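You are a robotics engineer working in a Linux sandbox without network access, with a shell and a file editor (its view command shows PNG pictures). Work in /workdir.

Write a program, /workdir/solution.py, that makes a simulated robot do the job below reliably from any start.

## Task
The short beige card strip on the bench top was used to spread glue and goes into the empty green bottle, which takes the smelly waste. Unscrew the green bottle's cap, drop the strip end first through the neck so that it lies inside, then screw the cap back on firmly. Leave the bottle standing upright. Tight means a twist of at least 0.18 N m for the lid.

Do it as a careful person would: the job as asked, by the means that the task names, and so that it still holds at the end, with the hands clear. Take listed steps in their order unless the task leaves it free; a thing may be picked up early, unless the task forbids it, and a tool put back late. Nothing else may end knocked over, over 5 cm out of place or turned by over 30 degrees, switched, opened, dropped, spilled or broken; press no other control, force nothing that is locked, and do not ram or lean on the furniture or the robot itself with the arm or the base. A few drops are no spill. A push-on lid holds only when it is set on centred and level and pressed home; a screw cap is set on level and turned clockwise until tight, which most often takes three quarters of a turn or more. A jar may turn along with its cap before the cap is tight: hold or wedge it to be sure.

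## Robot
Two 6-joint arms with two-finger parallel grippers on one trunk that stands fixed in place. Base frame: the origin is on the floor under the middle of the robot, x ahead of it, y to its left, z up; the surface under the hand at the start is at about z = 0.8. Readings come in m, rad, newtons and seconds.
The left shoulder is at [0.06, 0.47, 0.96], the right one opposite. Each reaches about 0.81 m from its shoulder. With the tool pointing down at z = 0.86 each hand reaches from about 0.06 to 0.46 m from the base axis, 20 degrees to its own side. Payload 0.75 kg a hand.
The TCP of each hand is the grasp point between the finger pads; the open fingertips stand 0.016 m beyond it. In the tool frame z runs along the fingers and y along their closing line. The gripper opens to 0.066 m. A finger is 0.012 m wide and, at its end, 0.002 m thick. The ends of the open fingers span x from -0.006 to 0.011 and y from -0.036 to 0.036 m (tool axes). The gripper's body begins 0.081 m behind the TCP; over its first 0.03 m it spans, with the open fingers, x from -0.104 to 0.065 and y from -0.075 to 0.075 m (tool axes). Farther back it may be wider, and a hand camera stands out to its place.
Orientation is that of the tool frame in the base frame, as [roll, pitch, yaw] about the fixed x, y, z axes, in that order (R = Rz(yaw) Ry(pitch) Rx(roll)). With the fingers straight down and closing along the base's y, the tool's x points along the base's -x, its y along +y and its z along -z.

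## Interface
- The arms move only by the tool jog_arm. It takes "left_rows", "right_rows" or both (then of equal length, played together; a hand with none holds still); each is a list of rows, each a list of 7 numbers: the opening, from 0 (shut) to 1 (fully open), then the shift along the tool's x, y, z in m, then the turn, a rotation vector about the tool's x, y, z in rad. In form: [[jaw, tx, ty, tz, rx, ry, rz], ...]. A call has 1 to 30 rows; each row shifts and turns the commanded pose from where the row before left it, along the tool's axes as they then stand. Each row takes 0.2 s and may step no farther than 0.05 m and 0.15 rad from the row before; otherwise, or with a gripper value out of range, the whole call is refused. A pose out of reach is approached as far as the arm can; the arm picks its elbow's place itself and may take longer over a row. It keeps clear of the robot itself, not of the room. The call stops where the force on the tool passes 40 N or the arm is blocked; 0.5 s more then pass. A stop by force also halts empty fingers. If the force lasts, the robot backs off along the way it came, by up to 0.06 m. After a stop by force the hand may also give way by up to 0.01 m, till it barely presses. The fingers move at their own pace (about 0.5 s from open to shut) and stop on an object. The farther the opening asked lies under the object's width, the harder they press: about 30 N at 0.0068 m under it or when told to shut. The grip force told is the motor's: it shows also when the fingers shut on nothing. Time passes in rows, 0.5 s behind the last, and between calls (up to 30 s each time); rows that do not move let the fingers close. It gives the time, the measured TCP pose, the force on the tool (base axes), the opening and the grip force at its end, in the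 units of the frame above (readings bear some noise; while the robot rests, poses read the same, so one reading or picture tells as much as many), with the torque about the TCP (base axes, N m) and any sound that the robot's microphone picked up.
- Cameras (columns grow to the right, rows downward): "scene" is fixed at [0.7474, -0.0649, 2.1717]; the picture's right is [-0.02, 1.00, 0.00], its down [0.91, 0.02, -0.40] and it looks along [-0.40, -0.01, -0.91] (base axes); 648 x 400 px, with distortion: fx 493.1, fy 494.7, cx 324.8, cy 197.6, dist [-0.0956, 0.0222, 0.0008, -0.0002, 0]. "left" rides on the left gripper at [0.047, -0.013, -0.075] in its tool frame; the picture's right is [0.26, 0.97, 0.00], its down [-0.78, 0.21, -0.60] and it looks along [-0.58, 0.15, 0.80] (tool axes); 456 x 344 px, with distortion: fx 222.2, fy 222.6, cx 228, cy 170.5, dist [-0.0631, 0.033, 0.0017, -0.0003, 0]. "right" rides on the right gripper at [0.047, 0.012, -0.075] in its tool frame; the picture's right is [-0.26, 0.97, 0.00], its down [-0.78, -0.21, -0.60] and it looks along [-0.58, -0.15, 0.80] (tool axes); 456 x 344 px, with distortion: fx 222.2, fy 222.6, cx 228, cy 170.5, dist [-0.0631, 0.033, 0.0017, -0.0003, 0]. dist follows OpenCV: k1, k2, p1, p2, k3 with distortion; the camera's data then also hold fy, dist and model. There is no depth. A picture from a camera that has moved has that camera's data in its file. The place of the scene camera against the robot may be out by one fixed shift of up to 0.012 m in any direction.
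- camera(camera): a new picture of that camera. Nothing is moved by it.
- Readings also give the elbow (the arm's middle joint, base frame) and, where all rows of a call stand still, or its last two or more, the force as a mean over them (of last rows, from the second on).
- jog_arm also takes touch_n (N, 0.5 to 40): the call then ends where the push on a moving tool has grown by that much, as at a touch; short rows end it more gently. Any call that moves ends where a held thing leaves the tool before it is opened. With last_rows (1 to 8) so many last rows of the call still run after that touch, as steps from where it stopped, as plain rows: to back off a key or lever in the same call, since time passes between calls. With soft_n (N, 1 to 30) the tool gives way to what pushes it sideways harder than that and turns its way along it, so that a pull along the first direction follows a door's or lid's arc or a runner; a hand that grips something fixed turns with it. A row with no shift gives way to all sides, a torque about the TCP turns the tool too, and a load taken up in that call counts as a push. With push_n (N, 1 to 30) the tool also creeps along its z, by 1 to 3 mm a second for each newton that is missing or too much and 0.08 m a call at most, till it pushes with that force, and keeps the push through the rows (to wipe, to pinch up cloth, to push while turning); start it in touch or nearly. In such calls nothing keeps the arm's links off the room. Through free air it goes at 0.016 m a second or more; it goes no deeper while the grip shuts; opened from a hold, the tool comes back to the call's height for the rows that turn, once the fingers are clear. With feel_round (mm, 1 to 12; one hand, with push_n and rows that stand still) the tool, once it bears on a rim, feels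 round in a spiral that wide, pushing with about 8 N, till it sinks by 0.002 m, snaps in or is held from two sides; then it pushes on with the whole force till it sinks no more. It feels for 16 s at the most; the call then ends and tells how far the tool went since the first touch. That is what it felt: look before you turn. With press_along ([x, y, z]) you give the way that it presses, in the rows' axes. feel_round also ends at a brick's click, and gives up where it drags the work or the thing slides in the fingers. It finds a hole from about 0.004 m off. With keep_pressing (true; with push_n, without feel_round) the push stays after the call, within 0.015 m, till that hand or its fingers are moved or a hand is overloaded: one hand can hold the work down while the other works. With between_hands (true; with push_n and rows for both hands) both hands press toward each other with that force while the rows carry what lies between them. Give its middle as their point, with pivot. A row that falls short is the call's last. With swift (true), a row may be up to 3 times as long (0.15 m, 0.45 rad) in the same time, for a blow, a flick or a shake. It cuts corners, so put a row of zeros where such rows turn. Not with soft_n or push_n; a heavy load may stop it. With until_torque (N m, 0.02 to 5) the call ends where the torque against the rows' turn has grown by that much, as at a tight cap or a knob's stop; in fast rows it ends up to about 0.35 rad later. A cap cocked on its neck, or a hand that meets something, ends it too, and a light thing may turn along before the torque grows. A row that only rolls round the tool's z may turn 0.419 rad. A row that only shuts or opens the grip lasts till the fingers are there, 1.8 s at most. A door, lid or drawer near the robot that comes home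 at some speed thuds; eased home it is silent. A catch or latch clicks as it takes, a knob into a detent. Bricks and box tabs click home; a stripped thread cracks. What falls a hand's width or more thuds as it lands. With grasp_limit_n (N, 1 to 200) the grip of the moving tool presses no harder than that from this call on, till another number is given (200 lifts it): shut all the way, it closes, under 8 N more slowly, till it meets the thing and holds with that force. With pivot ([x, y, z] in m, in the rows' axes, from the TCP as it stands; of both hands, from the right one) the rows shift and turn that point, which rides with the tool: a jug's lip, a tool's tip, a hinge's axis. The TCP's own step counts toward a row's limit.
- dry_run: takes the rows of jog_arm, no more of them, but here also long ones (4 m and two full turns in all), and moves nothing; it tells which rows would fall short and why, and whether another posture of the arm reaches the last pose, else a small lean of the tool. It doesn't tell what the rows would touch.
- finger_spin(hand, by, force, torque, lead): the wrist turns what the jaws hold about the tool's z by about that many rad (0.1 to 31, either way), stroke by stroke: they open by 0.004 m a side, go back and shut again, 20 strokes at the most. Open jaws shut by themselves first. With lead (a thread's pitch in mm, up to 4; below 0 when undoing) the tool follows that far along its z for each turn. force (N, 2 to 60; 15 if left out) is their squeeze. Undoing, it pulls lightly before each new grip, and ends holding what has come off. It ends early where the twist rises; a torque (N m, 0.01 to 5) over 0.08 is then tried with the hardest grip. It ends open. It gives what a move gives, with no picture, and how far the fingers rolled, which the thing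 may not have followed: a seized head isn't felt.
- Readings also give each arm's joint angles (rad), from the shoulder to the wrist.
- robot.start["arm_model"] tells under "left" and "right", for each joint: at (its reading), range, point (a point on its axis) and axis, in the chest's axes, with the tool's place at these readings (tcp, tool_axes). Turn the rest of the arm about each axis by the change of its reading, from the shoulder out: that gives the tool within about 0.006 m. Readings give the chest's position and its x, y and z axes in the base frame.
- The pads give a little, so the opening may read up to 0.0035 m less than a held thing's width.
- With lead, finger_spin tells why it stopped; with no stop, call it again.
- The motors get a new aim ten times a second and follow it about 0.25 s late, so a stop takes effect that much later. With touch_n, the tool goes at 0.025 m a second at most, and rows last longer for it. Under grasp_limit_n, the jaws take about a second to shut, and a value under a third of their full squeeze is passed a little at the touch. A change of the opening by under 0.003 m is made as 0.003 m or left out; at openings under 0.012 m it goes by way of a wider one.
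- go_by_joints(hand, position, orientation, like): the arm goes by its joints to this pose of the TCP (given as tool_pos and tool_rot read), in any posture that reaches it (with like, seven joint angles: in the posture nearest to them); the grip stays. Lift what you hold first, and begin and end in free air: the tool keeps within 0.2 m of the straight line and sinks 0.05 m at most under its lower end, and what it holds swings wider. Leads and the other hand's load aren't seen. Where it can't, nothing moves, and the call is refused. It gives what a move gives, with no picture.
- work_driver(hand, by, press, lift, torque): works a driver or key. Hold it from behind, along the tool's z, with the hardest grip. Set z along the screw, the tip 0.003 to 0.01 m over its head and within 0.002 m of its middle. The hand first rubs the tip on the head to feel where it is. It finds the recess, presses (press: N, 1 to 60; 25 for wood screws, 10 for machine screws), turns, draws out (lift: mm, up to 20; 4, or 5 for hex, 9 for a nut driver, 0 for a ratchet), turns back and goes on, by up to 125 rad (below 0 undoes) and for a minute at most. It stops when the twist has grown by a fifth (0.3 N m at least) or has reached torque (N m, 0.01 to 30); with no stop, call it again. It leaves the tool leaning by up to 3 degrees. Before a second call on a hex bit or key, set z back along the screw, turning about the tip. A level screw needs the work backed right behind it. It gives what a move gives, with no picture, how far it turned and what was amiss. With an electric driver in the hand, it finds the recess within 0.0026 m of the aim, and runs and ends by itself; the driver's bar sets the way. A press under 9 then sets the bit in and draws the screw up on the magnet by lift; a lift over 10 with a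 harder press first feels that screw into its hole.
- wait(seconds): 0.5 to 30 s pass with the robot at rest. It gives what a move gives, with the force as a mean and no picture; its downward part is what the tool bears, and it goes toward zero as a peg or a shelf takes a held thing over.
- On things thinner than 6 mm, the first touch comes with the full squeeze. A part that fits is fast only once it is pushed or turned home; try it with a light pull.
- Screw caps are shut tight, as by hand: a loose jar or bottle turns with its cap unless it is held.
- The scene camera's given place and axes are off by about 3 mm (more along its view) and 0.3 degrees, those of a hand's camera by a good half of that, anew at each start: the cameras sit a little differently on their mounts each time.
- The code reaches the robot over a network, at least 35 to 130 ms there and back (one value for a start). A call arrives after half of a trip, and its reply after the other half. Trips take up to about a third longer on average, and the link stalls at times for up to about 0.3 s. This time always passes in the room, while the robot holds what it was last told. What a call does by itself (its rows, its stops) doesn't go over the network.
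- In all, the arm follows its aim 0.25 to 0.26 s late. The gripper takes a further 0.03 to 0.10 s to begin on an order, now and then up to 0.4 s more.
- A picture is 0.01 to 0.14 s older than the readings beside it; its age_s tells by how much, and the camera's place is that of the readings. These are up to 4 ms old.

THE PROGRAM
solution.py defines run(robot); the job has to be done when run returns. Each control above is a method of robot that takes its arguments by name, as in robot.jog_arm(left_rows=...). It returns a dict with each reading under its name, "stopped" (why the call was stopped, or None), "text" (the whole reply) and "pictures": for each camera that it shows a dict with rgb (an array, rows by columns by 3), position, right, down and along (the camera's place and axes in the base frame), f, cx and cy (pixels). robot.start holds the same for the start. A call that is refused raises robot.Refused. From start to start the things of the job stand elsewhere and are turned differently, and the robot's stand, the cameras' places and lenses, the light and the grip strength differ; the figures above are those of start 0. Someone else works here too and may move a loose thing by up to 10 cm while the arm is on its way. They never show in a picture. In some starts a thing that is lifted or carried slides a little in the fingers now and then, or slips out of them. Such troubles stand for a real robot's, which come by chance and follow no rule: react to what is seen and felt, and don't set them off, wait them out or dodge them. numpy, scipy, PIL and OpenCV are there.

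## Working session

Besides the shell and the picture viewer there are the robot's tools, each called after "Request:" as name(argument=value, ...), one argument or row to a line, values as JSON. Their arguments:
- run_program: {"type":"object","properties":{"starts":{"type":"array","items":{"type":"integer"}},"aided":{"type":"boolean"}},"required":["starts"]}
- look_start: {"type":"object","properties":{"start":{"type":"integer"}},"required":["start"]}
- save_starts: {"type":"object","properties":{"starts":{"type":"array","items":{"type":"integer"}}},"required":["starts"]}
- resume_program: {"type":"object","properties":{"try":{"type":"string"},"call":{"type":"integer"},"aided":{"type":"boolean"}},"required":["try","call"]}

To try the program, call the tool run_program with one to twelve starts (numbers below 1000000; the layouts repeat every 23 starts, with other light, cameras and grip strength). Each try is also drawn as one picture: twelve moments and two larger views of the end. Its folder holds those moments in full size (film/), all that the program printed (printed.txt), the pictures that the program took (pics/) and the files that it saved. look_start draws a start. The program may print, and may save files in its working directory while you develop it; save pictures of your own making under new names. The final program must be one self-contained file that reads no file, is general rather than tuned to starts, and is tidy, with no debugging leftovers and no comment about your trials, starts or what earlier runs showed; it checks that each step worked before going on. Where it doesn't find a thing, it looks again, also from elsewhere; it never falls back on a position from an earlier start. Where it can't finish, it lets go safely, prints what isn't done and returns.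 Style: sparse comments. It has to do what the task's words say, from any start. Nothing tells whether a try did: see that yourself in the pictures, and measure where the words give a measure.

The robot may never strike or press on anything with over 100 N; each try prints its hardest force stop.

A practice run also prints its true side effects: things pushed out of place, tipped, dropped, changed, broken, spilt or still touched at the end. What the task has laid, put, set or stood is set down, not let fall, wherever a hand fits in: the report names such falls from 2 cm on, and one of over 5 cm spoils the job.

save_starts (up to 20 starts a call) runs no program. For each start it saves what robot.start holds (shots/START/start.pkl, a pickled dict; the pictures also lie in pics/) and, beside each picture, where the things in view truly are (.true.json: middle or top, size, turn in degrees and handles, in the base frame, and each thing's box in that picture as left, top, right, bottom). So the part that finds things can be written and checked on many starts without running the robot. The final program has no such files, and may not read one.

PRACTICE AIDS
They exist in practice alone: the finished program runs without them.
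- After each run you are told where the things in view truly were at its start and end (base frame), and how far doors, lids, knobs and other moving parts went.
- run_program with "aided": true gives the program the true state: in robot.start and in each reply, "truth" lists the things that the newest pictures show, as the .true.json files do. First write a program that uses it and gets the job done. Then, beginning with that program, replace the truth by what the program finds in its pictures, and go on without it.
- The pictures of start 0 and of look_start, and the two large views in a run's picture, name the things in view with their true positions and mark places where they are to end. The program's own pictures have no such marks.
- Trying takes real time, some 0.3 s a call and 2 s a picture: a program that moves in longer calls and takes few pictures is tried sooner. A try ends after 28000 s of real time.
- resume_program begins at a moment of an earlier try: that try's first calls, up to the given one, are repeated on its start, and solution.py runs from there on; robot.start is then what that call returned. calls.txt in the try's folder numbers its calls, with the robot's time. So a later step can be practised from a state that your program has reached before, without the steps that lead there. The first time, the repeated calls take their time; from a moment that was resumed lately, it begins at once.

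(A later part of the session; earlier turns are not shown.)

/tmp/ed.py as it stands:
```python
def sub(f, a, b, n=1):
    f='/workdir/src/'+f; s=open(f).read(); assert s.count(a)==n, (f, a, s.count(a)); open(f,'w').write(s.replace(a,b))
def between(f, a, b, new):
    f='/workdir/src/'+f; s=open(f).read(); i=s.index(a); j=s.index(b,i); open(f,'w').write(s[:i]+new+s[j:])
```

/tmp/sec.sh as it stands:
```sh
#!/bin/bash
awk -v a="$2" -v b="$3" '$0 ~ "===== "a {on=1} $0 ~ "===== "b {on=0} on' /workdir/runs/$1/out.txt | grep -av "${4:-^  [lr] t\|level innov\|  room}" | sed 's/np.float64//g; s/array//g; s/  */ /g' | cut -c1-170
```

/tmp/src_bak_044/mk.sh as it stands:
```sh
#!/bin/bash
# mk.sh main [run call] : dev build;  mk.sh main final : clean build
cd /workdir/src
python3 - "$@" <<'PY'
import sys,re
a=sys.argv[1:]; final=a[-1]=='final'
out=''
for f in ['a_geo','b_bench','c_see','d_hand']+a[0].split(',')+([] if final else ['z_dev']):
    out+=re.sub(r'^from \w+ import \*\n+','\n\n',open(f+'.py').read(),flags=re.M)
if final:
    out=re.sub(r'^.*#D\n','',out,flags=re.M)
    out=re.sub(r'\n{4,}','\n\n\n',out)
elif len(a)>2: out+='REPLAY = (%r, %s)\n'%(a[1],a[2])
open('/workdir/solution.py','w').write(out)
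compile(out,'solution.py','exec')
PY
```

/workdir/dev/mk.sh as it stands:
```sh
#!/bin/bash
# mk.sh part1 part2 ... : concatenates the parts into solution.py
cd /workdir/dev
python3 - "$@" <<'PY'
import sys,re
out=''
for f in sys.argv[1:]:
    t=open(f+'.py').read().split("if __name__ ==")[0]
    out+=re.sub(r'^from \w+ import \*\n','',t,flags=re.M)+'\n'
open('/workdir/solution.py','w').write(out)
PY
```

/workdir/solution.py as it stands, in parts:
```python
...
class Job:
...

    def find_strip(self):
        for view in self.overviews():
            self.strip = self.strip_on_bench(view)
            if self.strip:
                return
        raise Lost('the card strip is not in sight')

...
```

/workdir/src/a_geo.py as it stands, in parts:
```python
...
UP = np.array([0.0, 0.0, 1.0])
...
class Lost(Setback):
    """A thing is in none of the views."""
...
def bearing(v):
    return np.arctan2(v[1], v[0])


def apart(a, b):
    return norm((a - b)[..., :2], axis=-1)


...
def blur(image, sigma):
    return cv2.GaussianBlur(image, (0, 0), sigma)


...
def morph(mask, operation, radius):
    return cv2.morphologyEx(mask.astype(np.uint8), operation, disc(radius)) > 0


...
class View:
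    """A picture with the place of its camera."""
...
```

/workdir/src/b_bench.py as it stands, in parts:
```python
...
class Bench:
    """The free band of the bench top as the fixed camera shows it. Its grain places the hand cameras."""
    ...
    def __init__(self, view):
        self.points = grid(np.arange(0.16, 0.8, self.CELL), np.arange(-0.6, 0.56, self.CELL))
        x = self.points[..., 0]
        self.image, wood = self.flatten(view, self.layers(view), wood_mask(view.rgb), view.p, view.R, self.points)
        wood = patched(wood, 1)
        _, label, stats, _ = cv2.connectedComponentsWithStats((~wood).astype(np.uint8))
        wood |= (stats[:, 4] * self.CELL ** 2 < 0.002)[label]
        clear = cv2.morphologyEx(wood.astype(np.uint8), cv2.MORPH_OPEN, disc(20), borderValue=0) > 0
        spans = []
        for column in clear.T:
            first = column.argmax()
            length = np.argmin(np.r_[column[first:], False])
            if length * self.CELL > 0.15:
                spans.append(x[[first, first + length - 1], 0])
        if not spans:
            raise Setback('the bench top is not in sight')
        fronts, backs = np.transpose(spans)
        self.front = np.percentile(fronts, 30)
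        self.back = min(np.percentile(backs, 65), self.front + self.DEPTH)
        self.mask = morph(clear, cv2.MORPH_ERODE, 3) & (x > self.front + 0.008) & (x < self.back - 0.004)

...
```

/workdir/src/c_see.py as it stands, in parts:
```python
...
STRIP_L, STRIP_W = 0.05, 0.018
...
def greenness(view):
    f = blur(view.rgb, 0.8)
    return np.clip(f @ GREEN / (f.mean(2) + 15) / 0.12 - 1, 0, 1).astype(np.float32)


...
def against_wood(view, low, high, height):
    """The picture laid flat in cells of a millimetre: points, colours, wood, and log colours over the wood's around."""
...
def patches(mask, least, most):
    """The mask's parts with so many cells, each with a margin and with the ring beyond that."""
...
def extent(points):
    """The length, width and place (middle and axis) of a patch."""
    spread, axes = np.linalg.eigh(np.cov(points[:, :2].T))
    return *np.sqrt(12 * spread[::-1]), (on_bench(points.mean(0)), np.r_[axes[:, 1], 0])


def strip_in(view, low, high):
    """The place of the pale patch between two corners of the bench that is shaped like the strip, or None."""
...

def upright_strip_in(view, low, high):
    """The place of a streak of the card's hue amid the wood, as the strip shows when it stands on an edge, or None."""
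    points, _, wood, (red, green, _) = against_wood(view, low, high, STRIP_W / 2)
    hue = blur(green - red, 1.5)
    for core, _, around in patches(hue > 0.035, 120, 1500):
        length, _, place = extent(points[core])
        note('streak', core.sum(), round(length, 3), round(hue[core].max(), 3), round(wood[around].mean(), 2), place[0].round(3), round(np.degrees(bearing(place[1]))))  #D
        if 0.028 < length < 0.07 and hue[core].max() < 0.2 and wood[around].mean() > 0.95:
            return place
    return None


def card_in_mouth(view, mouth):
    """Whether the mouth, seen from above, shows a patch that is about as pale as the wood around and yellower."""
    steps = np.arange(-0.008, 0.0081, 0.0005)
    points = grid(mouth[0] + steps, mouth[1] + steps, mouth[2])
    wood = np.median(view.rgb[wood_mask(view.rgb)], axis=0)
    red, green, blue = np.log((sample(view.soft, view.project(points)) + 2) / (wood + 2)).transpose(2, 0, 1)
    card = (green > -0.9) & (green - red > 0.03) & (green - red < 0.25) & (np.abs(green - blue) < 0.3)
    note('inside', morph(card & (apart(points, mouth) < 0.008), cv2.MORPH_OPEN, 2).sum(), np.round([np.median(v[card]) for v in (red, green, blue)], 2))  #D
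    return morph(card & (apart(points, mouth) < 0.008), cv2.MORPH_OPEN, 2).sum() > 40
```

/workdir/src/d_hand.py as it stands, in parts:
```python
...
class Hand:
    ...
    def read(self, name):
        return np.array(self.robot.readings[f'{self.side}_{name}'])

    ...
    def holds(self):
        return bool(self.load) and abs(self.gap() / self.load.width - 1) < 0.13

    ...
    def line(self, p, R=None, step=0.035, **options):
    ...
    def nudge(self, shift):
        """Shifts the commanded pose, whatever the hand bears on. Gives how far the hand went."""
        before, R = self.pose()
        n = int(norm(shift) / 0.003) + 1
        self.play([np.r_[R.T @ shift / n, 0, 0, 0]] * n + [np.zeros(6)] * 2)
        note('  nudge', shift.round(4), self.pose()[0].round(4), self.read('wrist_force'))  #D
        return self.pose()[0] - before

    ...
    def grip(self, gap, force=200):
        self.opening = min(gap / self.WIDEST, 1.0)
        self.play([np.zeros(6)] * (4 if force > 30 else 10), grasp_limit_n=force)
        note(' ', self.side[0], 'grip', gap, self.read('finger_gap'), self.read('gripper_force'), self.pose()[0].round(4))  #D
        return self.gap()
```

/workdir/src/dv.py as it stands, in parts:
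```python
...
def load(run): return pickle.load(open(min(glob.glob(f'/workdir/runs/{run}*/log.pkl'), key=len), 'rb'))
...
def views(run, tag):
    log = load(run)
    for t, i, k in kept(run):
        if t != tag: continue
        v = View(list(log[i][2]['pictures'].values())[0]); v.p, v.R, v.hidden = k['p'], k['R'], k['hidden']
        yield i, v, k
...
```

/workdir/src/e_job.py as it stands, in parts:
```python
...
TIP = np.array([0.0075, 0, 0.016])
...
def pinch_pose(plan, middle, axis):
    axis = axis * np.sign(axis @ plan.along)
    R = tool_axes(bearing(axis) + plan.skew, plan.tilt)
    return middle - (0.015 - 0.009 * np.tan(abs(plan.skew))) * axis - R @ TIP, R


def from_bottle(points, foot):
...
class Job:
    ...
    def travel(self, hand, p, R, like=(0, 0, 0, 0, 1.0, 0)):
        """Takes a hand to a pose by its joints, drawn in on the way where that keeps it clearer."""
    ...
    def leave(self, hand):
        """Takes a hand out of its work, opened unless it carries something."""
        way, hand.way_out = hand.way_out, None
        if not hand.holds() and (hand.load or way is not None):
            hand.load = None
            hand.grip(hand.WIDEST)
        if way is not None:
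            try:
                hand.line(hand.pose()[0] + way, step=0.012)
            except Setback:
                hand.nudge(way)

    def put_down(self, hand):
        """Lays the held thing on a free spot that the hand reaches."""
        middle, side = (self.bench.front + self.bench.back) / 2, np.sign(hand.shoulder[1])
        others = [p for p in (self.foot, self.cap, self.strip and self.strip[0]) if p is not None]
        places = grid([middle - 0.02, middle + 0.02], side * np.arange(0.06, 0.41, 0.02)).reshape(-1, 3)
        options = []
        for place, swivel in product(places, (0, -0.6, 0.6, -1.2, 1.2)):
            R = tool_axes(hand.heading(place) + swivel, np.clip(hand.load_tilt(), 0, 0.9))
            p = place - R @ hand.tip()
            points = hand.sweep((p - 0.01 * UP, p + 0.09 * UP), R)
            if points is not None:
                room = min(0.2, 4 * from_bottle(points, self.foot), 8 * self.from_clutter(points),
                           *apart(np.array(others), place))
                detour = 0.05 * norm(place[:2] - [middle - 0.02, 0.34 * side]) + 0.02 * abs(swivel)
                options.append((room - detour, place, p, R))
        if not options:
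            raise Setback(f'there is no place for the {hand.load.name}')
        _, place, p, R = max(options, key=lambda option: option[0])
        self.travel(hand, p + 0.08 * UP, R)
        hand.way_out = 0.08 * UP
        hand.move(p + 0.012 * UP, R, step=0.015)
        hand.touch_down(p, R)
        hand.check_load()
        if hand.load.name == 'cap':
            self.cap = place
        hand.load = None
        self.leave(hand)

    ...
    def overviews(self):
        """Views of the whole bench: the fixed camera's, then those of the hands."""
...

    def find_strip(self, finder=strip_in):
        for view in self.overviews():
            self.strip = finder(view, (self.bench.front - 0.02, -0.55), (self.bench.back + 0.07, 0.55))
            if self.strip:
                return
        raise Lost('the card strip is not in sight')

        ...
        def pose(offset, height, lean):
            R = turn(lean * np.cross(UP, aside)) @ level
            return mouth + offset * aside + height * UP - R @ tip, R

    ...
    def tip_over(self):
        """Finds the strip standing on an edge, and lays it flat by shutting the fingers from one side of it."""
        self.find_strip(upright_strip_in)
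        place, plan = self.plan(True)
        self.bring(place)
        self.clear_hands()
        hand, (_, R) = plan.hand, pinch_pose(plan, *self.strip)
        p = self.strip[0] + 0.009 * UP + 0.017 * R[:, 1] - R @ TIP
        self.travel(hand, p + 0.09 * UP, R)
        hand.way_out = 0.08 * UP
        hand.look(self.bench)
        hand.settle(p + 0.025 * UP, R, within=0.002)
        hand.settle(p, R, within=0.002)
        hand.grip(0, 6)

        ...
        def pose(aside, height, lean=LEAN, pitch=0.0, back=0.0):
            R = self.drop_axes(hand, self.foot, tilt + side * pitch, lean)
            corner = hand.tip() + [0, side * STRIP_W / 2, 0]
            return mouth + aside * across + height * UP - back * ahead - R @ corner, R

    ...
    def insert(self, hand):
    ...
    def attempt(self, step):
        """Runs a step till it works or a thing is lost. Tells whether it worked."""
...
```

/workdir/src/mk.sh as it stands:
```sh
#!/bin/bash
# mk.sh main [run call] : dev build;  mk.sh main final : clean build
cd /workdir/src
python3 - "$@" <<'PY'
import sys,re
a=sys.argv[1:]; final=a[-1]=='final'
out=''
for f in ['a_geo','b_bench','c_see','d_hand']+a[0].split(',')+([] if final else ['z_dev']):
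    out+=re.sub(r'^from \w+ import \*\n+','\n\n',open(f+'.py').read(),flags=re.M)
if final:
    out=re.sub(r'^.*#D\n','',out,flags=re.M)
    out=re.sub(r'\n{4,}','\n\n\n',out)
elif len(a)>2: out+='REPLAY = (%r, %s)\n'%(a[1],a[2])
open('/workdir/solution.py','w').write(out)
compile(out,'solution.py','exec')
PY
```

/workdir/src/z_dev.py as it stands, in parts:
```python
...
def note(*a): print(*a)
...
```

```bash
cd /workdir/src; cat > /tmp/e4.py <<'E'
import sys; sys.path.insert(0,'/tmp')
from ed import *
f='e_job.py'
between(f,'''        way, hand.way_out = hand.way_out, None''','''    def put_down''','''        way, hand.way_out = hand.way_out, None
        if way is not None:
            if not hand.holds():
                hand.grip(hand.WIDEST)
            try:
                hand.line(hand.pose()[0] + way, step=0.012)
            except Setback:
                hand.nudge(way)
        if hand.load and not hand.holds():
            hand.load = None
            hand.grip(hand.WIDEST)

''')
sub(f,'''- R @ TIP
        self.travel(hand, p + 0.09 * UP, R)''','''- R @ TIP
        hand.grip(hand.WIDEST)
        self.travel(hand, p + 0.09 * UP, R)''')
E
python3 /tmp/e4.py; cat > /tmp/t46.py <<'E'
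import sys,glob; sys.path.insert(0,'/workdir/src')
from dv import *
import builtins
last=[]; builtins.note=lambda *a:last.append(a)
n=0
for d in sorted(sum([glob.glob('/workdir/runs/%s_*'%a) for a in sys.argv[1:]],[])):
    log=load(d.split('/')[-1]); scenes=[i for i,(m,k,o) in enumerate(log) if m=='camera' and k['camera']=='scene']
    B=Bench(View(log[scenes[0]][2]['pictures']['scene'])); lo,hi=(B.front-0.02,-0.55),(B.back+0.07,0.55)
    v=View(log[scenes[0]][2]['pictures']['scene']); s=strip_in(v,lo,hi); T={t['name']:np.array(t['centre']) for t in log[scenes[0]][2]['truth']}
    if not s or ('card strip' in T and apart(s[0],T['card strip'])>0.02): print(d,'flat not found',last[-1])
    lines=open(d+'/out.txt',errors='ignore').read().split('\n'); idx=[scenes[-1]]
    for a,b in zip(lines,lines[1:]):
        if ' pic ' in a and b.startswith('strip [') :
            i=int(a.split()[0][1:]); T={t['name']:t for t in log[i][2]['truth']}
            if 'card strip' not in T or T['card strip']['centre'][2]>0.804: idx.append(i)
    for i in idx:
        v=View(list(log[i][2]['pictures'].values())[0]); last.clear(); r=upright_strip_in(v,lo,hi); n+=1
        near=[a[1:] for a in last if a[3]<0.25 and a[4]>0.8 and a[2]>0.02]
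        if r or near: print(d[-12:],i,log[i][1]['camera'],'FOUND' if r else '',str(near).replace('np.float64','').replace('np.float32','').replace('np.int64','').replace('array','')[:200])
print(n)
E
cd ..; (python3 /tmp/t46.py 039 046 > /tmp/o0 2>&1 & python3 /tmp/t46.py 040 044 > /tmp/o1 2>&1; wait); cat /tmp/o0 /tmp/o1 | cut -c1-200 | head -60
```

```text
039_start100 200 scene FOUND [((1069), (0.081), (0.09), (1.0), ([0.555, 0.108, 0.8  ]), -138), ((666), (0.054), (0.152), (0.84), ([ 0.57, -0.53,  0.8 ]), -173), ((693), (0.045), (0.162), (0.94), ([ 0.
039_start101 216 scene FOUND [((1236), (0.078), (0.106), (1.0), ([0.566, 0.097, 0.8  ]), 66), ((751), (0.054), (0.135), (1.0), ([ 0.58 , -0.484,  0.8  ]), 179)]
039_start101 115 scene FOUND [((1421), (0.075), (0.118), (1.0), ([0.568, 0.095, 0.8  ]), 86), ((722), (0.051), (0.128), (1.0), ([ 0.58 , -0.483,  0.8  ]), 179)]
039_start102 168 scene FOUND [((691), (0.057), (0.091), (1.0), ([0.484, 0.108, 0.8  ]), 71)]
039_start104 227 scene FOUND [((146), (0.024), (0.058), (1.0), ([ 0.304, -0.309,  0.8  ]), 131), ((1277), (0.073), (0.1), (1.0), ([0.553, 0.108, 0.8  ]), 75), ((555), (0.047), (0.113), (1.0), ([ 0.573
039_start105 277 scene  [((1421), (0.077), (0.097), (1.0), ([0.569, 0.138, 0.8  ]), 76)]
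039_start105 129 scene  [((233), (0.023), (0.067), (1.0), ([ 0.316, -0.274,  0.8  ]), 138), ((1286), (0.077), (0.092), (1.0), ([0.569, 0.137, 0.8  ]), 95)]
039_start106 222 scene FOUND [((1301), (0.077), (0.081), (1.0), ([0.567, 0.099, 0.8  ]), 58), ((483), (0.051), (0.097), (0.96), ([ 0.582, -0.484,  0.8  ]), 175)]
039_start106 123 scene FOUND [((1305), (0.078), (0.084), (1.0), ([0.568, 0.1  , 0.8  ]), 53), ((503), (0.054), (0.098), (1.0), ([ 0.581, -0.484,  0.8  ]), 175)]
039_start107 296 scene FOUND [((261), (0.033), (0.139), (0.93), ([ 0.395, -0.547,  0.8  ]), 179), ((765), (0.073), (0.094), (1.0), ([0.564, 0.122, 0.8  ]), -158), ((813), (0.047), (0.152), (0.98), ([ 
039_start108 238 scene  [((1347), (0.074), (0.076), (1.0), ([0.558, 0.085, 0.8  ]), 87)]
039_start109 283 scene  [((1457), (0.077), (0.099), (1.0), ([0.547, 0.099, 0.8  ]), 82)]
039_start110 213 scene FOUND [((174), (0.025), (0.062), (1.0), ([ 0.304, -0.323,  0.8  ]), 129), ((1459), (0.091), (0.189), (1.0), ([ 0.351, -0.543,  0.8  ]), -179), ((1482), (0.077), (0.127), (1.0), 
039_start111 218 scene FOUND [((1261), (0.077), (0.102), (1.0), ([0.569, 0.109, 0.8  ]), 78), ((730), (0.048), (0.127), (1.0), ([ 0.581, -0.47 ,  0.8  ]), 177)]
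039_start111 112 scene FOUND [((1281), (0.076), (0.092), (1.0), ([0.567, 0.109, 0.8  ]), 73), ((764), (0.048), (0.147), (0.85), ([ 0.58 , -0.525,  0.8  ]), -170), ((739), (0.048), (0.135), (1.0), ([ 0
_start500002 235 scene FOUND [((1326), (0.076), (0.115), (1.0), ([0.549, 0.105, 0.8  ]), 95), ((697), (0.052), (0.153), (0.9), ([ 0.56 , -0.527,  0.8  ]), -172), ((795), (0.05), (0.165), (1.0), ([ 0.5
_start500002 127 scene FOUND [((980), (0.071), (0.112), (1.0), ([0.541, 0.101, 0.8  ]), 98), ((765), (0.048), (0.15), (0.93), ([ 0.56 , -0.525,  0.8  ]), -173), ((792), (0.049), (0.139), (1.0), ([ 0.5
_start500008 211 scene FOUND [((1465), (0.078), (0.127), (1.0), ([0.561, 0.153, 0.8  ]), 83), ((728), (0.056), (0.141), (0.98), ([ 0.572, -0.428,  0.8  ]), 177)]
_start500012 264 scene FOUND [((519), (0.05), (0.092), (1.0), ([0.491, 0.178, 0.8  ]), -179)]
_start500012 134 scene FOUND [((495), (0.049), (0.089), (1.0), ([0.491, 0.178, 0.8  ]), -179)]
_start500012 157 scene FOUND [((511), (0.049), (0.085), (1.0), ([0.491, 0.178, 0.8  ]), -179)]
22
040_start101 189 scene FOUND [((1385), (0.076), (0.113), (1.0), ([0.569, 0.095, 0.8  ]), 74), ((749), (0.051), (0.139), (1.0), ([ 0.58 , -0.484,  0.8  ]), 179)]
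040_start105 220 scene  [((1355), (0.076), (0.093), (1.0), ([0.569, 0.138, 0.8  ]), 97)]
040_start106 286 scene FOUND [((1336), (0.077), (0.081), (1.0), ([0.568, 0.099, 0.8  ]), 61), ((509), (0.053), (0.087), (0.98), ([ 0.58 , -0.484,  0.8  ]), 176)]
040_start107 196 scene  [((171), (0.026), (0.096), (0.9), ([ 0.39 , -0.547,  0.8  ]), -180), ((1183), (0.078), (0.098), (1.0), ([0.56 , 0.108, 0.8  ]), 57), ((799), (0.057), (0.166), (0.94), ([ 0.578,
040_start110 216 scene FOUND [((1462), (0.089), (0.186), (1.0), ([ 0.342, -0.542,  0.8  ]), 179), ((812), (0.054), (0.175), (0.9), ([ 0.573, -0.536,  0.8  ]), -169), ((890), (0.055), (0.167), (1.0), (
040_start111 181 scene FOUND [((1310), (0.077), (0.103), (1.0), ([0.569, 0.108, 0.8  ]), 89), ((775), (0.048), (0.142), (0.89), ([ 0.581, -0.525,  0.8  ]), -168), ((764), (0.048), (0.131), (1.0), ([ 0
040_start112 267 scene  [((1401), (0.074), (0.085), (1.0), ([0.552, 0.098, 0.8  ]), 112), ((769), (0.053), (0.142), (0.92), ([ 0.564, -0.474,  0.8  ]), 177)]
040_start113 244 scene FOUND [((274), (0.03), (0.06), (1.0), ([ 0.3  , -0.274,  0.8  ]), 137)]
040_start114 210 scene  [((171), (0.023), (0.062), (1.0), ([ 0.305, -0.313,  0.8  ]), 131), ((1448), (0.077), (0.129), (0.95), ([0.563, 0.098, 0.8  ]), 82)]
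040_start115 189 scene FOUND [((1040), (0.081), (0.091), (1.0), ([0.496, 0.103, 0.8  ]), -141), ((861), (0.058), (0.148), (0.99), ([ 0.512, -0.478,  0.8  ]), 178)]
040_start116 338 scene  [((272), (0.102), (0.063), (1.0), ([0.327, 0.548, 0.8  ]), -180), ((189), (0.082), (0.051), (1.0), ([0.489, 0.548, 0.8  ]), -180), ((380), (0.034), (0.059), (0.9), ([ 0.549, -0
040_start116 235 scene FOUND [((193), (0.071), (0.063), (1.0), ([0.303, 0.548, 0.8  ]), 180), ((129), (0.06), (0.053), (1.0), ([0.5  , 0.548, 0.8  ]), 180)]
040_start117 224 scene  [((180), (0.028), (0.065), (0.99), ([ 0.312, -0.26 ,  0.8  ]), 133), ((1334), (0.074), (0.086), (1.0), ([0.56 , 0.155, 0.8  ]), 67)]
040_start117 112 scene  [((218), (0.022), (0.083), (1.0), ([ 0.314, -0.262,  0.8  ]), 137)]
044_start112 229 scene  [((1445), (0.074), (0.089), (1.0), ([0.553, 0.099, 0.8  ]), 89), ((751), (0.054), (0.138), (0.93), ([ 0.564, -0.474,  0.8  ]), 177)]
044_start112 125 scene  [((758), (0.055), (0.145), (0.92), ([ 0.563, -0.474,  0.8  ]), 177)]
044_start116 201 scene  [((247), (0.101), (0.068), (1.0), ([0.325, 0.548, 0.8  ]), -180), ((203), (0.092), (0.058), (1.0), ([0.481, 0.548, 0.8  ]), 180), ((388), (0.034), (0.059), (0.83), ([ 0.549, -0
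044_start118 168 scene FOUND [((749), (0.05), (0.152), (1.0), ([ 0.569, -0.473,  0.8  ]), 179)]
044_start119 176 scene  [((1034), (0.08), (0.079), (1.0), ([0.512, 0.104, 0.8  ]), 45), ((861), (0.061), (0.123), (0.94), ([ 0.527, -0.483,  0.8  ]), 177)]
044_start120 213 scene  [((183), (0.021), (0.061), (1.0), ([ 0.303, -0.323,  0.8  ]), 143), ((1476), (0.078), (0.112), (1.0), ([0.557, 0.094, 0.8  ]), 86)]
044_start121 321 scene  [((1498), (0.079), (0.126), (1.0), ([0.508, 0.096, 0.8  ]), 81)]
044_start121 224 scene  [((182), (0.021), (0.051), (1.0), ([ 0.253, -0.317,  0.8  ]), 129), ((1437), (0.078), (0.122), (1.0), ([0.507, 0.095, 0.8  ]), 80)]
044_start122 214 scene  [((1012), (0.083), (0.149), (1.0), ([ 0.359, -0.545,  0.8  ]), 180), ((1496), (0.076), (0.104), (1.0), ([0.56 , 0.105, 0.8  ]), 93), ((812), (0.053), (0.145), (0.92), ([ 0.569,
044_start123 204 scene FOUND [((1452), (0.076), (0.077), (1.0), ([0.557, 0.097, 0.8  ]), 84), ((638), (0.053), (0.136), (0.97), ([ 0.564, -0.477,  0.8  ]), 177)]
044_start125 162 scene  [((775), (0.055), (0.145), (0.84), ([ 0.52 , -0.478,  0.8  ]), 176)]
044_start126 205 scene  [((1497), (0.078), (0.112), (1.0), ([0.562, 0.136, 0.8  ]), 97), ((762), (0.059), (0.132), (0.84), ([ 0.569, -0.439,  0.8  ]), 175)]
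28
```

```bash
cd /workdir/src; cat > /tmp/e5.py <<'E'
import sys; sys.path.insert(0,'/tmp')
from ed import *
sub('b_bench.py','''        self.mask = morph(clear''','''        self.view, self.corners = view, ((self.front - 0.02, -0.55), (self.back + 0.07, 0.55))
        self.mask = morph(clear''')
between('c_see.py','def upright_strip_in','def card_in_mouth','''def upright_strip_in(view, bench):
    """The place of a new streak of the card's hue, as the fixed camera shows the strip on an edge, or None."""
    points, _, wood, now = against_wood(view, *bench.corners, STRIP_W / 2)
    red, green, _ = now - against_wood(bench.view, *bench.corners, STRIP_W / 2)[3]
    hue = blur(np.minimum(green - red, now[1] - now[0]), 1.5)
    for core, _, around in patches(hue > 0.035, 120, 1500):
        length, _, place = extent(points[core])
        note('streak', core.sum(), round(length, 3), round(hue[core].max(), 3), round(wood[around].mean(), 2), place[0].round(3), round(np.degrees(bearing(place[1]))))  #D
        if 0.025 < length < 0.07 and 0.06 < hue[core].max() < 0.2 and wood[around].mean() > 0.9:
            return place
    return None


''')
f='e_job.py'
between(f,'    def find_strip(self, finder','            if self.strip:','''    def find_strip(self):
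        for view in self.overviews():
            self.strip = strip_in(view, *self.bench.corners)
''')
sub(f,'''        self.find_strip(upright_strip_in)
''','''        self.strip = upright_strip_in(next(self.overviews()), self.bench)
        if not self.strip:
            raise Lost('the card strip is not in sight')
''')
E
python3 /tmp/e5.py; cat > /tmp/t46.py <<'E'
import sys,glob; sys.path.insert(0,'/workdir/src')
from dv import *
import builtins
last=[]; builtins.note=lambda *a:last.append(a)
n=0
for d in sorted(sum([glob.glob('/workdir/runs/%s_*'%a) for a in sys.argv[1:]],[])):
    log=load(d.split('/')[-1]); scenes=[i for i,(m,k,o) in enumerate(log) if m=='camera' and k['camera']=='scene']
    B=Bench(View(log[scenes[0]][2]['pictures']['scene']))
    for i in scenes[2:]:
        T={t['name']:t for t in log[i][2]['truth']}; s=T.get('card strip')
        if s and s['centre'][2]<0.803: continue
        v=View(list(log[i][2]['pictures'].values())[0]); last.clear(); r=upright_strip_in(v,B); n+=1
        near=[a[1:] for a in last if a[3]<0.3 and a[4]>0.6 and a[2]>0.015]
        if r or near: print(d[-12:],i,'FOUND' if r else '',str(near).replace('np.float64','').replace('np.float32','').replace('np.int64','').replace('array','')[:200])
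print(n)
E
cd ..; (python3 /tmp/t46.py 039 046 037 > /tmp/o0 2>&1 & python3 /tmp/t46.py 040 044 > /tmp/o1 2>&1; wait); cat /tmp/o0 /tmp/o1 | cut -c1-200 | head -40
```

```text
s/037_start4 165  [((306), (0.024), (0.167), (0.78), ([0.453, 0.538, 0.8  ]), 84)]
039_start110 213  [((893), (0.081), (0.136), (0.76), ([ 0.342, -0.541,  0.8  ]), -174), ((154), (0.025), (0.12), (0.69), ([ 0.556, -0.381,  0.8  ]), 105)]
_start500012 133 FOUND [((483), (0.049), (0.084), (1.0), ([0.492, 0.178, 0.8  ]), -180)]
_start500012 134 FOUND [((469), (0.048), (0.087), (1.0), ([0.492, 0.178, 0.8  ]), 180)]
_start500012 156 FOUND [((498), (0.049), (0.089), (1.0), ([0.492, 0.178, 0.8  ]), -180)]
_start500012 157 FOUND [((482), (0.048), (0.085), (1.0), ([0.492, 0.178, 0.8  ]), -179)]
_start500012 182 FOUND [((481), (0.048), (0.084), (1.0), ([0.492, 0.178, 0.8  ]), -180)]
_start500012 264 FOUND [((494), (0.049), (0.089), (1.0), ([0.492, 0.178, 0.8  ]), -180)]
41
040_start110 216  [((1083), (0.078), (0.184), (0.87), ([ 0.335, -0.541,  0.8  ]), -177)]
040_start115 189  [((840), (0.079), (0.116), (0.64), ([ 0.399, -0.538,  0.8  ]), 170)]
040_start117 136  [((151), (0.021), (0.062), (0.74), ([ 0.237, -0.346,  0.8  ]), -176)]
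044_start116 201  [((749), (0.063), (0.228), (0.61), ([0.485, 0.09 , 0.8  ]), -162)]
35
```

```bash
cd /workdir/src; sed -n 130,134p ../runs/046_start500012/calls.txt; cat > x7.py <<'E'
def run(robot):
    job = Job(robot)
    old = pickle.load(open('/workdir/runs/046_start500012/log.pkl', 'rb'))
    job.bench = Bench(View(next(o for n, k, o in old if n == 'camera')['pictures']['scene']))
    job.capped = job.tight = False
    job.left.grip(0.066)
    print('Done', job.attempt(job.drop_strip))
E
./mk.sh e_job,x7
```

```text
130 273.0 s jog_arm
131 275.5 s jog_arm
132 280.4 s jog_arm
133 280.5 s camera
134 282.0 s camera
```

Request:
resume_program(
  try="046_start500012",
  call=132,
  aided=true,
)

```text
start 500012: the program ran to its end; ended at 536 s after 118 calls; force stops 0; side effects: none; picture: runs/047_start500012/film.png
truly, at the start (base frame, m): thinner bottle middle [0.348, 0.21, 0.901], turned 55.0 degrees; card strip middle [0.461, -0.115, 0.801], turned -105.0 degrees; lid middle [0.348, 0.21, 0.998], turned 55.0 degrees; lasting margin middle [0.571, -0.348, 0.9], its own corners [[0.64, -0.32, 0.887], [0.522, -0.319, 0.914], [0.522, -0.372, 0.914], [0.64, -0.387, 0.887]], 44% lying open; bench stove knob middle [0.55, 0.358, 0.858], turned to 0.0 degrees (shut 0.0, open 150.0)
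truly, at the end (base frame, m): thinner bottle middle [0.301, 0.082, 0.901], turned 66.0 degrees; card strip middle [0.312, 0.094, 0.828], turned -111.0 degrees; lid middle [0.366, 0.332, 0.808], turned -126.0 degrees; lasting margin middle [0.571, -0.202, 0.901], its own corners [[0.64, -0.163, 0.887], [0.522, -0.178, 0.915], [0.522, -0.231, 0.916], [0.64, -0.23, 0.887]], 49% lying open; shoe on its last middle [0.64, -0.051, 0.853], turned -180.0 degrees; lasting margin middle [0.571, -0.348, 0.9], its own corners [[0.64, -0.32, 0.887], [0.522, -0.319, 0.914], [0.522, -0.372, 0.914], [0.64, -0.387, 0.887]], 44% lying open; bound insole middle [0.65, 0.101, 0.807], turned 2.0 degrees; bound insole middle [0.65, 0.101, 0.802], turned 0.0 degrees; bench stove knob middle [0.55, 0.358, 0.858], turned to 0.0 degrees (shut 0.0, open 150.0)
truly, parts that move: bench stove knob turns from 0 (shut) to 150 (open) degrees: 0 at the start, 0 to 0 on the way, 0 at the end; pincer handle turns from 0 (shut) to 42 (open) degrees: 10 at the start, 10 to 10 on the way, 10 at the end
Setback in drop_strip: the strip stood on an edge
 SOUND heard: thud
 Done True
```

```bash
cd /workdir; /tmp/sec.sh 047_start500012 'drop_strip 0' 'screw_on' '^  [lr] t\|level innov\|  room\|nudge\|^strip \[\]\|^bottle' | cut -c1-150 | head -70
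```

```text
===== drop_strip 0
 #2 pic scene tle [0.32, 0.136, 0.901] 56 0 rip [0.488, 0.169, 0.809] -1 90 lid [0.366, 0.332, 0.808] -126 0
scene bottle [0.3292 0.1498 0.8 ] 1.0
 #3 pic scene tle [0.32, 0.136, 0.901] 56 0 rip [0.488, 0.169, 0.809] -1 90 lid [0.366, 0.332, 0.808] -126 0
scene cap [0.3683 0.3421 0.8 ] 1.0
 #4 pic scene tle [0.32, 0.136, 0.901] 56 0 rip [0.488, 0.169, 0.809] -1 90 lid [0.366, 0.332, 0.808] -126 0
 #6 pic left tle [0.32, 0.136, 0.901] 56 0 rip [0.488, 0.169, 0.809] -1 90 lid [0.366, 0.332, 0.808] -126 0
 #8 pic left tle [0.32, 0.136, 0.901] 56 0 rip [0.488, 0.169, 0.809] -1 90 lid [0.366, 0.332, 0.808] -126 0
 #10 pic left tle [0.32, 0.136, 0.901] 56 0 rip [0.488, 0.169, 0.809] -1 90 lid [0.366, 0.332, 0.808] -126 0
 #13 pic right tle [0.32, 0.136, 0.901] 56 0 rip [0.488, 0.169, 0.809] -1 90 lid [0.366, 0.332, 0.808] -126 0
 #15 pic right tle [0.32, 0.136, 0.901] 56 0 rip [0.488, 0.169, 0.809] -1 90 lid [0.366, 0.332, 0.808] -126 0
 #17 pic right tle [0.32, 0.136, 0.901] 56 0 rip [0.488, 0.169, 0.809] -1 90 lid [0.366, 0.332, 0.808] -126 0
 #21 pic left tle [0.32, 0.136, 0.901] 56 0 rip [0.488, 0.169, 0.809] -1 90 lid [0.366, 0.332, 0.808] -126 0
 #25 pic left tle [0.32, 0.136, 0.901] 56 0 rip [0.488, 0.169, 0.809] -1 90 lid [0.366, 0.332, 0.808] -126 0
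inside 0 [-0.5 -0.41 -0.52]
 l grip 0.066 0.0659 0.0 [0.33 0.1199 1.0314]
 #30 pic scene tle [0.32, 0.136, 0.901] 56 0 rip [0.488, 0.169, 0.809] -1 90 lid [0.366, 0.332, 0.808] -126 0
streak 901 0.065 0.136 0.55 [ 0.401 -0.524 0.8 ] 146
streak 148 0.021 0.093 0.07 [ 0.445 -0.539 0.8 ] 98
streak 151 0.019 0.132 0.0 [ 0.467 -0.54 0.8 ] 96
streak 497 0.049 0.087 1.0 [0.493 0.178 0.8 ] -180
plan 6.1 ('left', ([ 1., 0., -0.]), (0.0), 0.52) [0.323 0.142 0.8 ] [0.3 0.08 0.8 ]
 r grip 0.066 0.0659 0.1 [ 0.2663 -0.4482 1.1319]
 #33 pic right tle [0.32, 0.136, 0.901] 56 0 rip [0.488, 0.169, 0.809] -1 90 lid [0.366, 0.332, 0.808] -126 0
 #35 pic right tle [0.32, 0.136, 0.901] 56 0 rip [0.488, 0.169, 0.809] -1 90 lid [0.366, 0.332, 0.808] -126 0
 #37 pic right tle [0.32, 0.136, 0.901] 56 0 rip [0.488, 0.169, 0.809] -1 90 lid [0.366, 0.332, 0.808] -126 0
 #39 pic right tle [0.32, 0.136, 0.901] 56 0 rip [0.488, 0.169, 0.809] -1 90 lid [0.366, 0.332, 0.808] -126 0
 #42 pic right tle [0.32, 0.136, 0.901] 56 0 rip [0.488, 0.169, 0.809] -1 90 lid [0.366, 0.332, 0.808] -126 0
 #45 pic right tle [0.32, 0.136, 0.901] 56 0 rip [0.488, 0.169, 0.809] -1 90 lid [0.366, 0.332, 0.808] -126 0
 r grip 0 0.058 33.0 [0.3204 0.1445 0.8961]
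 #48 pic right tle [0.318, 0.142, 0.902] 67 0 rip [0.488, 0.169, 0.809] -1 90 lid [0.366, 0.332, 0.808] -126 0
held bottle [4.9 3.6 0.7] [-0.3 -0.1 0. ] 0.85 0.84 10
 #52 pic right tle [0.298, 0.082, 0.916] 66 1 rip [0.488, 0.169, 0.809] -1 90 lid [0.366, 0.332, 0.808] -126 0
held bottle [5.1 3.6 0.7] [-0.3 -0.2 0. ] 0.84 0.83 15
 #59 pic right tle [0.3, 0.082, 0.902] 66 0 rip [0.488, 0.169, 0.809] -1 90 lid [0.366, 0.332, 0.808] -126 0
held bottle [3.8 3.9 1.1] [-0.2 0.5 -0. ] 0.78 0.78 10
STAND True [ 0.2 -0.1 0. ] tle [0.3, 0.082, 0.902] 66 0 rip [0.488, 0.169, 0.809] -1 90 lid [0.366, 0.332, 0.808] -126 0
 r grip 0.066 0.0659 0.0 [0.3025 0.0844 0.8958]
 r grip 0.066 0.0659 0.0 [0.3025 0.0844 0.8958]
 l grip 0.066 0.0659 0.1 [0.2665 0.4497 1.1366]
 #66 pic left tle [0.301, 0.082, 0.901] 66 0 rip [0.488, 0.169, 0.809] -1 90 lid [0.366, 0.332, 0.808] -126 0
 l grip 0 0.0 5.0 [0.4898 0.1946 0.8249]
Setback in drop_strip: the strip stood on an edge
===== drop_strip 1
 l grip 0.066 0.0655 0.0 [0.4893 0.1945 0.8244]
 #73 pic scene tle [0.301, 0.082, 0.901] 66 0 rip [0.488, 0.18, 0.801] -1 180 lid [0.366, 0.332, 0.808] -126 0
scene bottle [0.3107 0.096 0.8 ] 1.0
 #74 pic scene tle [0.301, 0.082, 0.901] 66 0 rip [0.488, 0.18, 0.801] -1 180 lid [0.366, 0.332, 0.808] -126 0
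strip [((0.0), ([0.4903, 0.1882, 0.8 ]), 179)]
plan 4.3 ('left', ([ 1. , -0.01, -0. ]), (0.0), 0.52) [0.311 0.096 0.8 ] [0.311 0.096 0.8 ]
 l grip 0.04 0.0396 0.1 [0.2664 0.4516 1.1309]
 #77 pic left tle [0.301, 0.082, 0.901] 66 0 rip [0.488, 0.18, 0.801] -1 180 lid [0.366, 0.332, 0.808] -126 0
strip [((0.0), ([0.4904, 0.188 , 0.8 ]), 179)]
 #79 pic left tle [0.301, 0.082, 0.901] 66 0 rip [0.488, 0.18, 0.801] -1 180 lid [0.366, 0.332, 0.808] -126 0
strip [((0.1), ([0.4914, 0.1886, 0.8 ]), 180)]
 #81 pic left tle [0.301, 0.082, 0.901] 66 0 rip [0.488, 0.18, 0.801] -1 180 lid [0.366, 0.332, 0.808] -126 0
strip [((0.0), ([0.4925, 0.1886, 0.8 ]), 180)]
 l grip 0 0.0176 4.8 [0.48 0.188 0.8195]
 #93 pic left tle [0.301, 0.082, 0.901] 66 0 rip [0.22, 0.153, 1.063] 33 84 lid [0.366, 0.332, 0.808] -126 0
 #95 pic left tle [0.301, 0.082, 0.901] 66 0 rip [0.231, 0.076, 1.044] 34 84 lid [0.366, 0.332, 0.808] -126 0
held strip [ 0.1 0.3 -2.2] [-0. 6.9 0. ] 1.0 1.0 25
 #98 pic left tle [0.301, 0.082, 0.901] 66 0 rip [0.246, 0.126, 1.043] 48 90 lid [0.366, 0.332, 0.808] -126 0
 #100 pic left tle [0.301, 0.082, 0.901] 66 0 rip [0.295, 0.078, 1.044] 47 90 lid [0.366, 0.332, 0.808] -126 0
MOUTH [-1.8 -3.6 1.7]
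CORNER (0.004, -0.004) [ 3.8 -1.3 1. ] tle [0.301, 0.082, 0.901] 66 0 rip [0.297, 0.076, 1.026] 48 90 lid [0.366, 0.332, 0.808] -126 0
CORNER (0.0105, -0.007) [10.3 -6.6 0.4] tle [0.299, 0.08, 0.902] 66 1 rip [0.292, 0.071, 1.021] 47 90 lid [0.366, 0.332, 0.808] -126 0
 #105 pic left tle [0.299, 0.08, 0.902] 66 1 rip [0.292, 0.071, 1.021] 47 90 lid [0.366, 0.332, 0.808] -126 0
held strip [-0.3 0.5 -1.9] [ 0.3 6.9 -0.1] 1.0 1.0 23
TIP moved [-0.4 -0. 0.3]
CORNER (0.0115, -0.01, 0.25) [10.6 -9.2 -1. ] tle [0.3, 0.081, 0.902] 66 1 rip [0.295, 0.077, 1.018] 49 90 lid [0.366, 0.332, 0.808] -126 0
```

```bash
cd /workdir/src && ./mk.sh e_job final && wc /workdir/solution.py && awk 'length>120' /workdir/solution.py | head; grep -n "note(\|#D\|truth\|open(\|imwrite\|pickle" /workdir/solution.py | head; cat mk.sh
```

```text
 1435  8133 65796 /workdir/solution.py
#!/bin/bash
# mk.sh main [run call] : dev build;  mk.sh main final : clean build
cd /workdir/src
python3 - "$@" <<'PY'
import sys,re
a=sys.argv[1:]; final=a[-1]=='final'
out=''
for f in ['a_geo','b_bench','c_see','d_hand']+a[0].split(',')+([] if final else ['z_dev']):
    out+=re.sub(r'^from \w+ import \*\n+','\n\n',open(f+'.py').read(),flags=re.M)
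if final:
    out=re.sub(r'^.*#D\n','',out,flags=re.M)
    out=re.sub(r'\n{4,}','\n\n\n',out)
elif len(a)>2: out+='REPLAY = (%r, %s)\n'%(a[1],a[2])
open('/workdir/solution.py','w').write(out)
compile(out,'solution.py','exec')
PY
```

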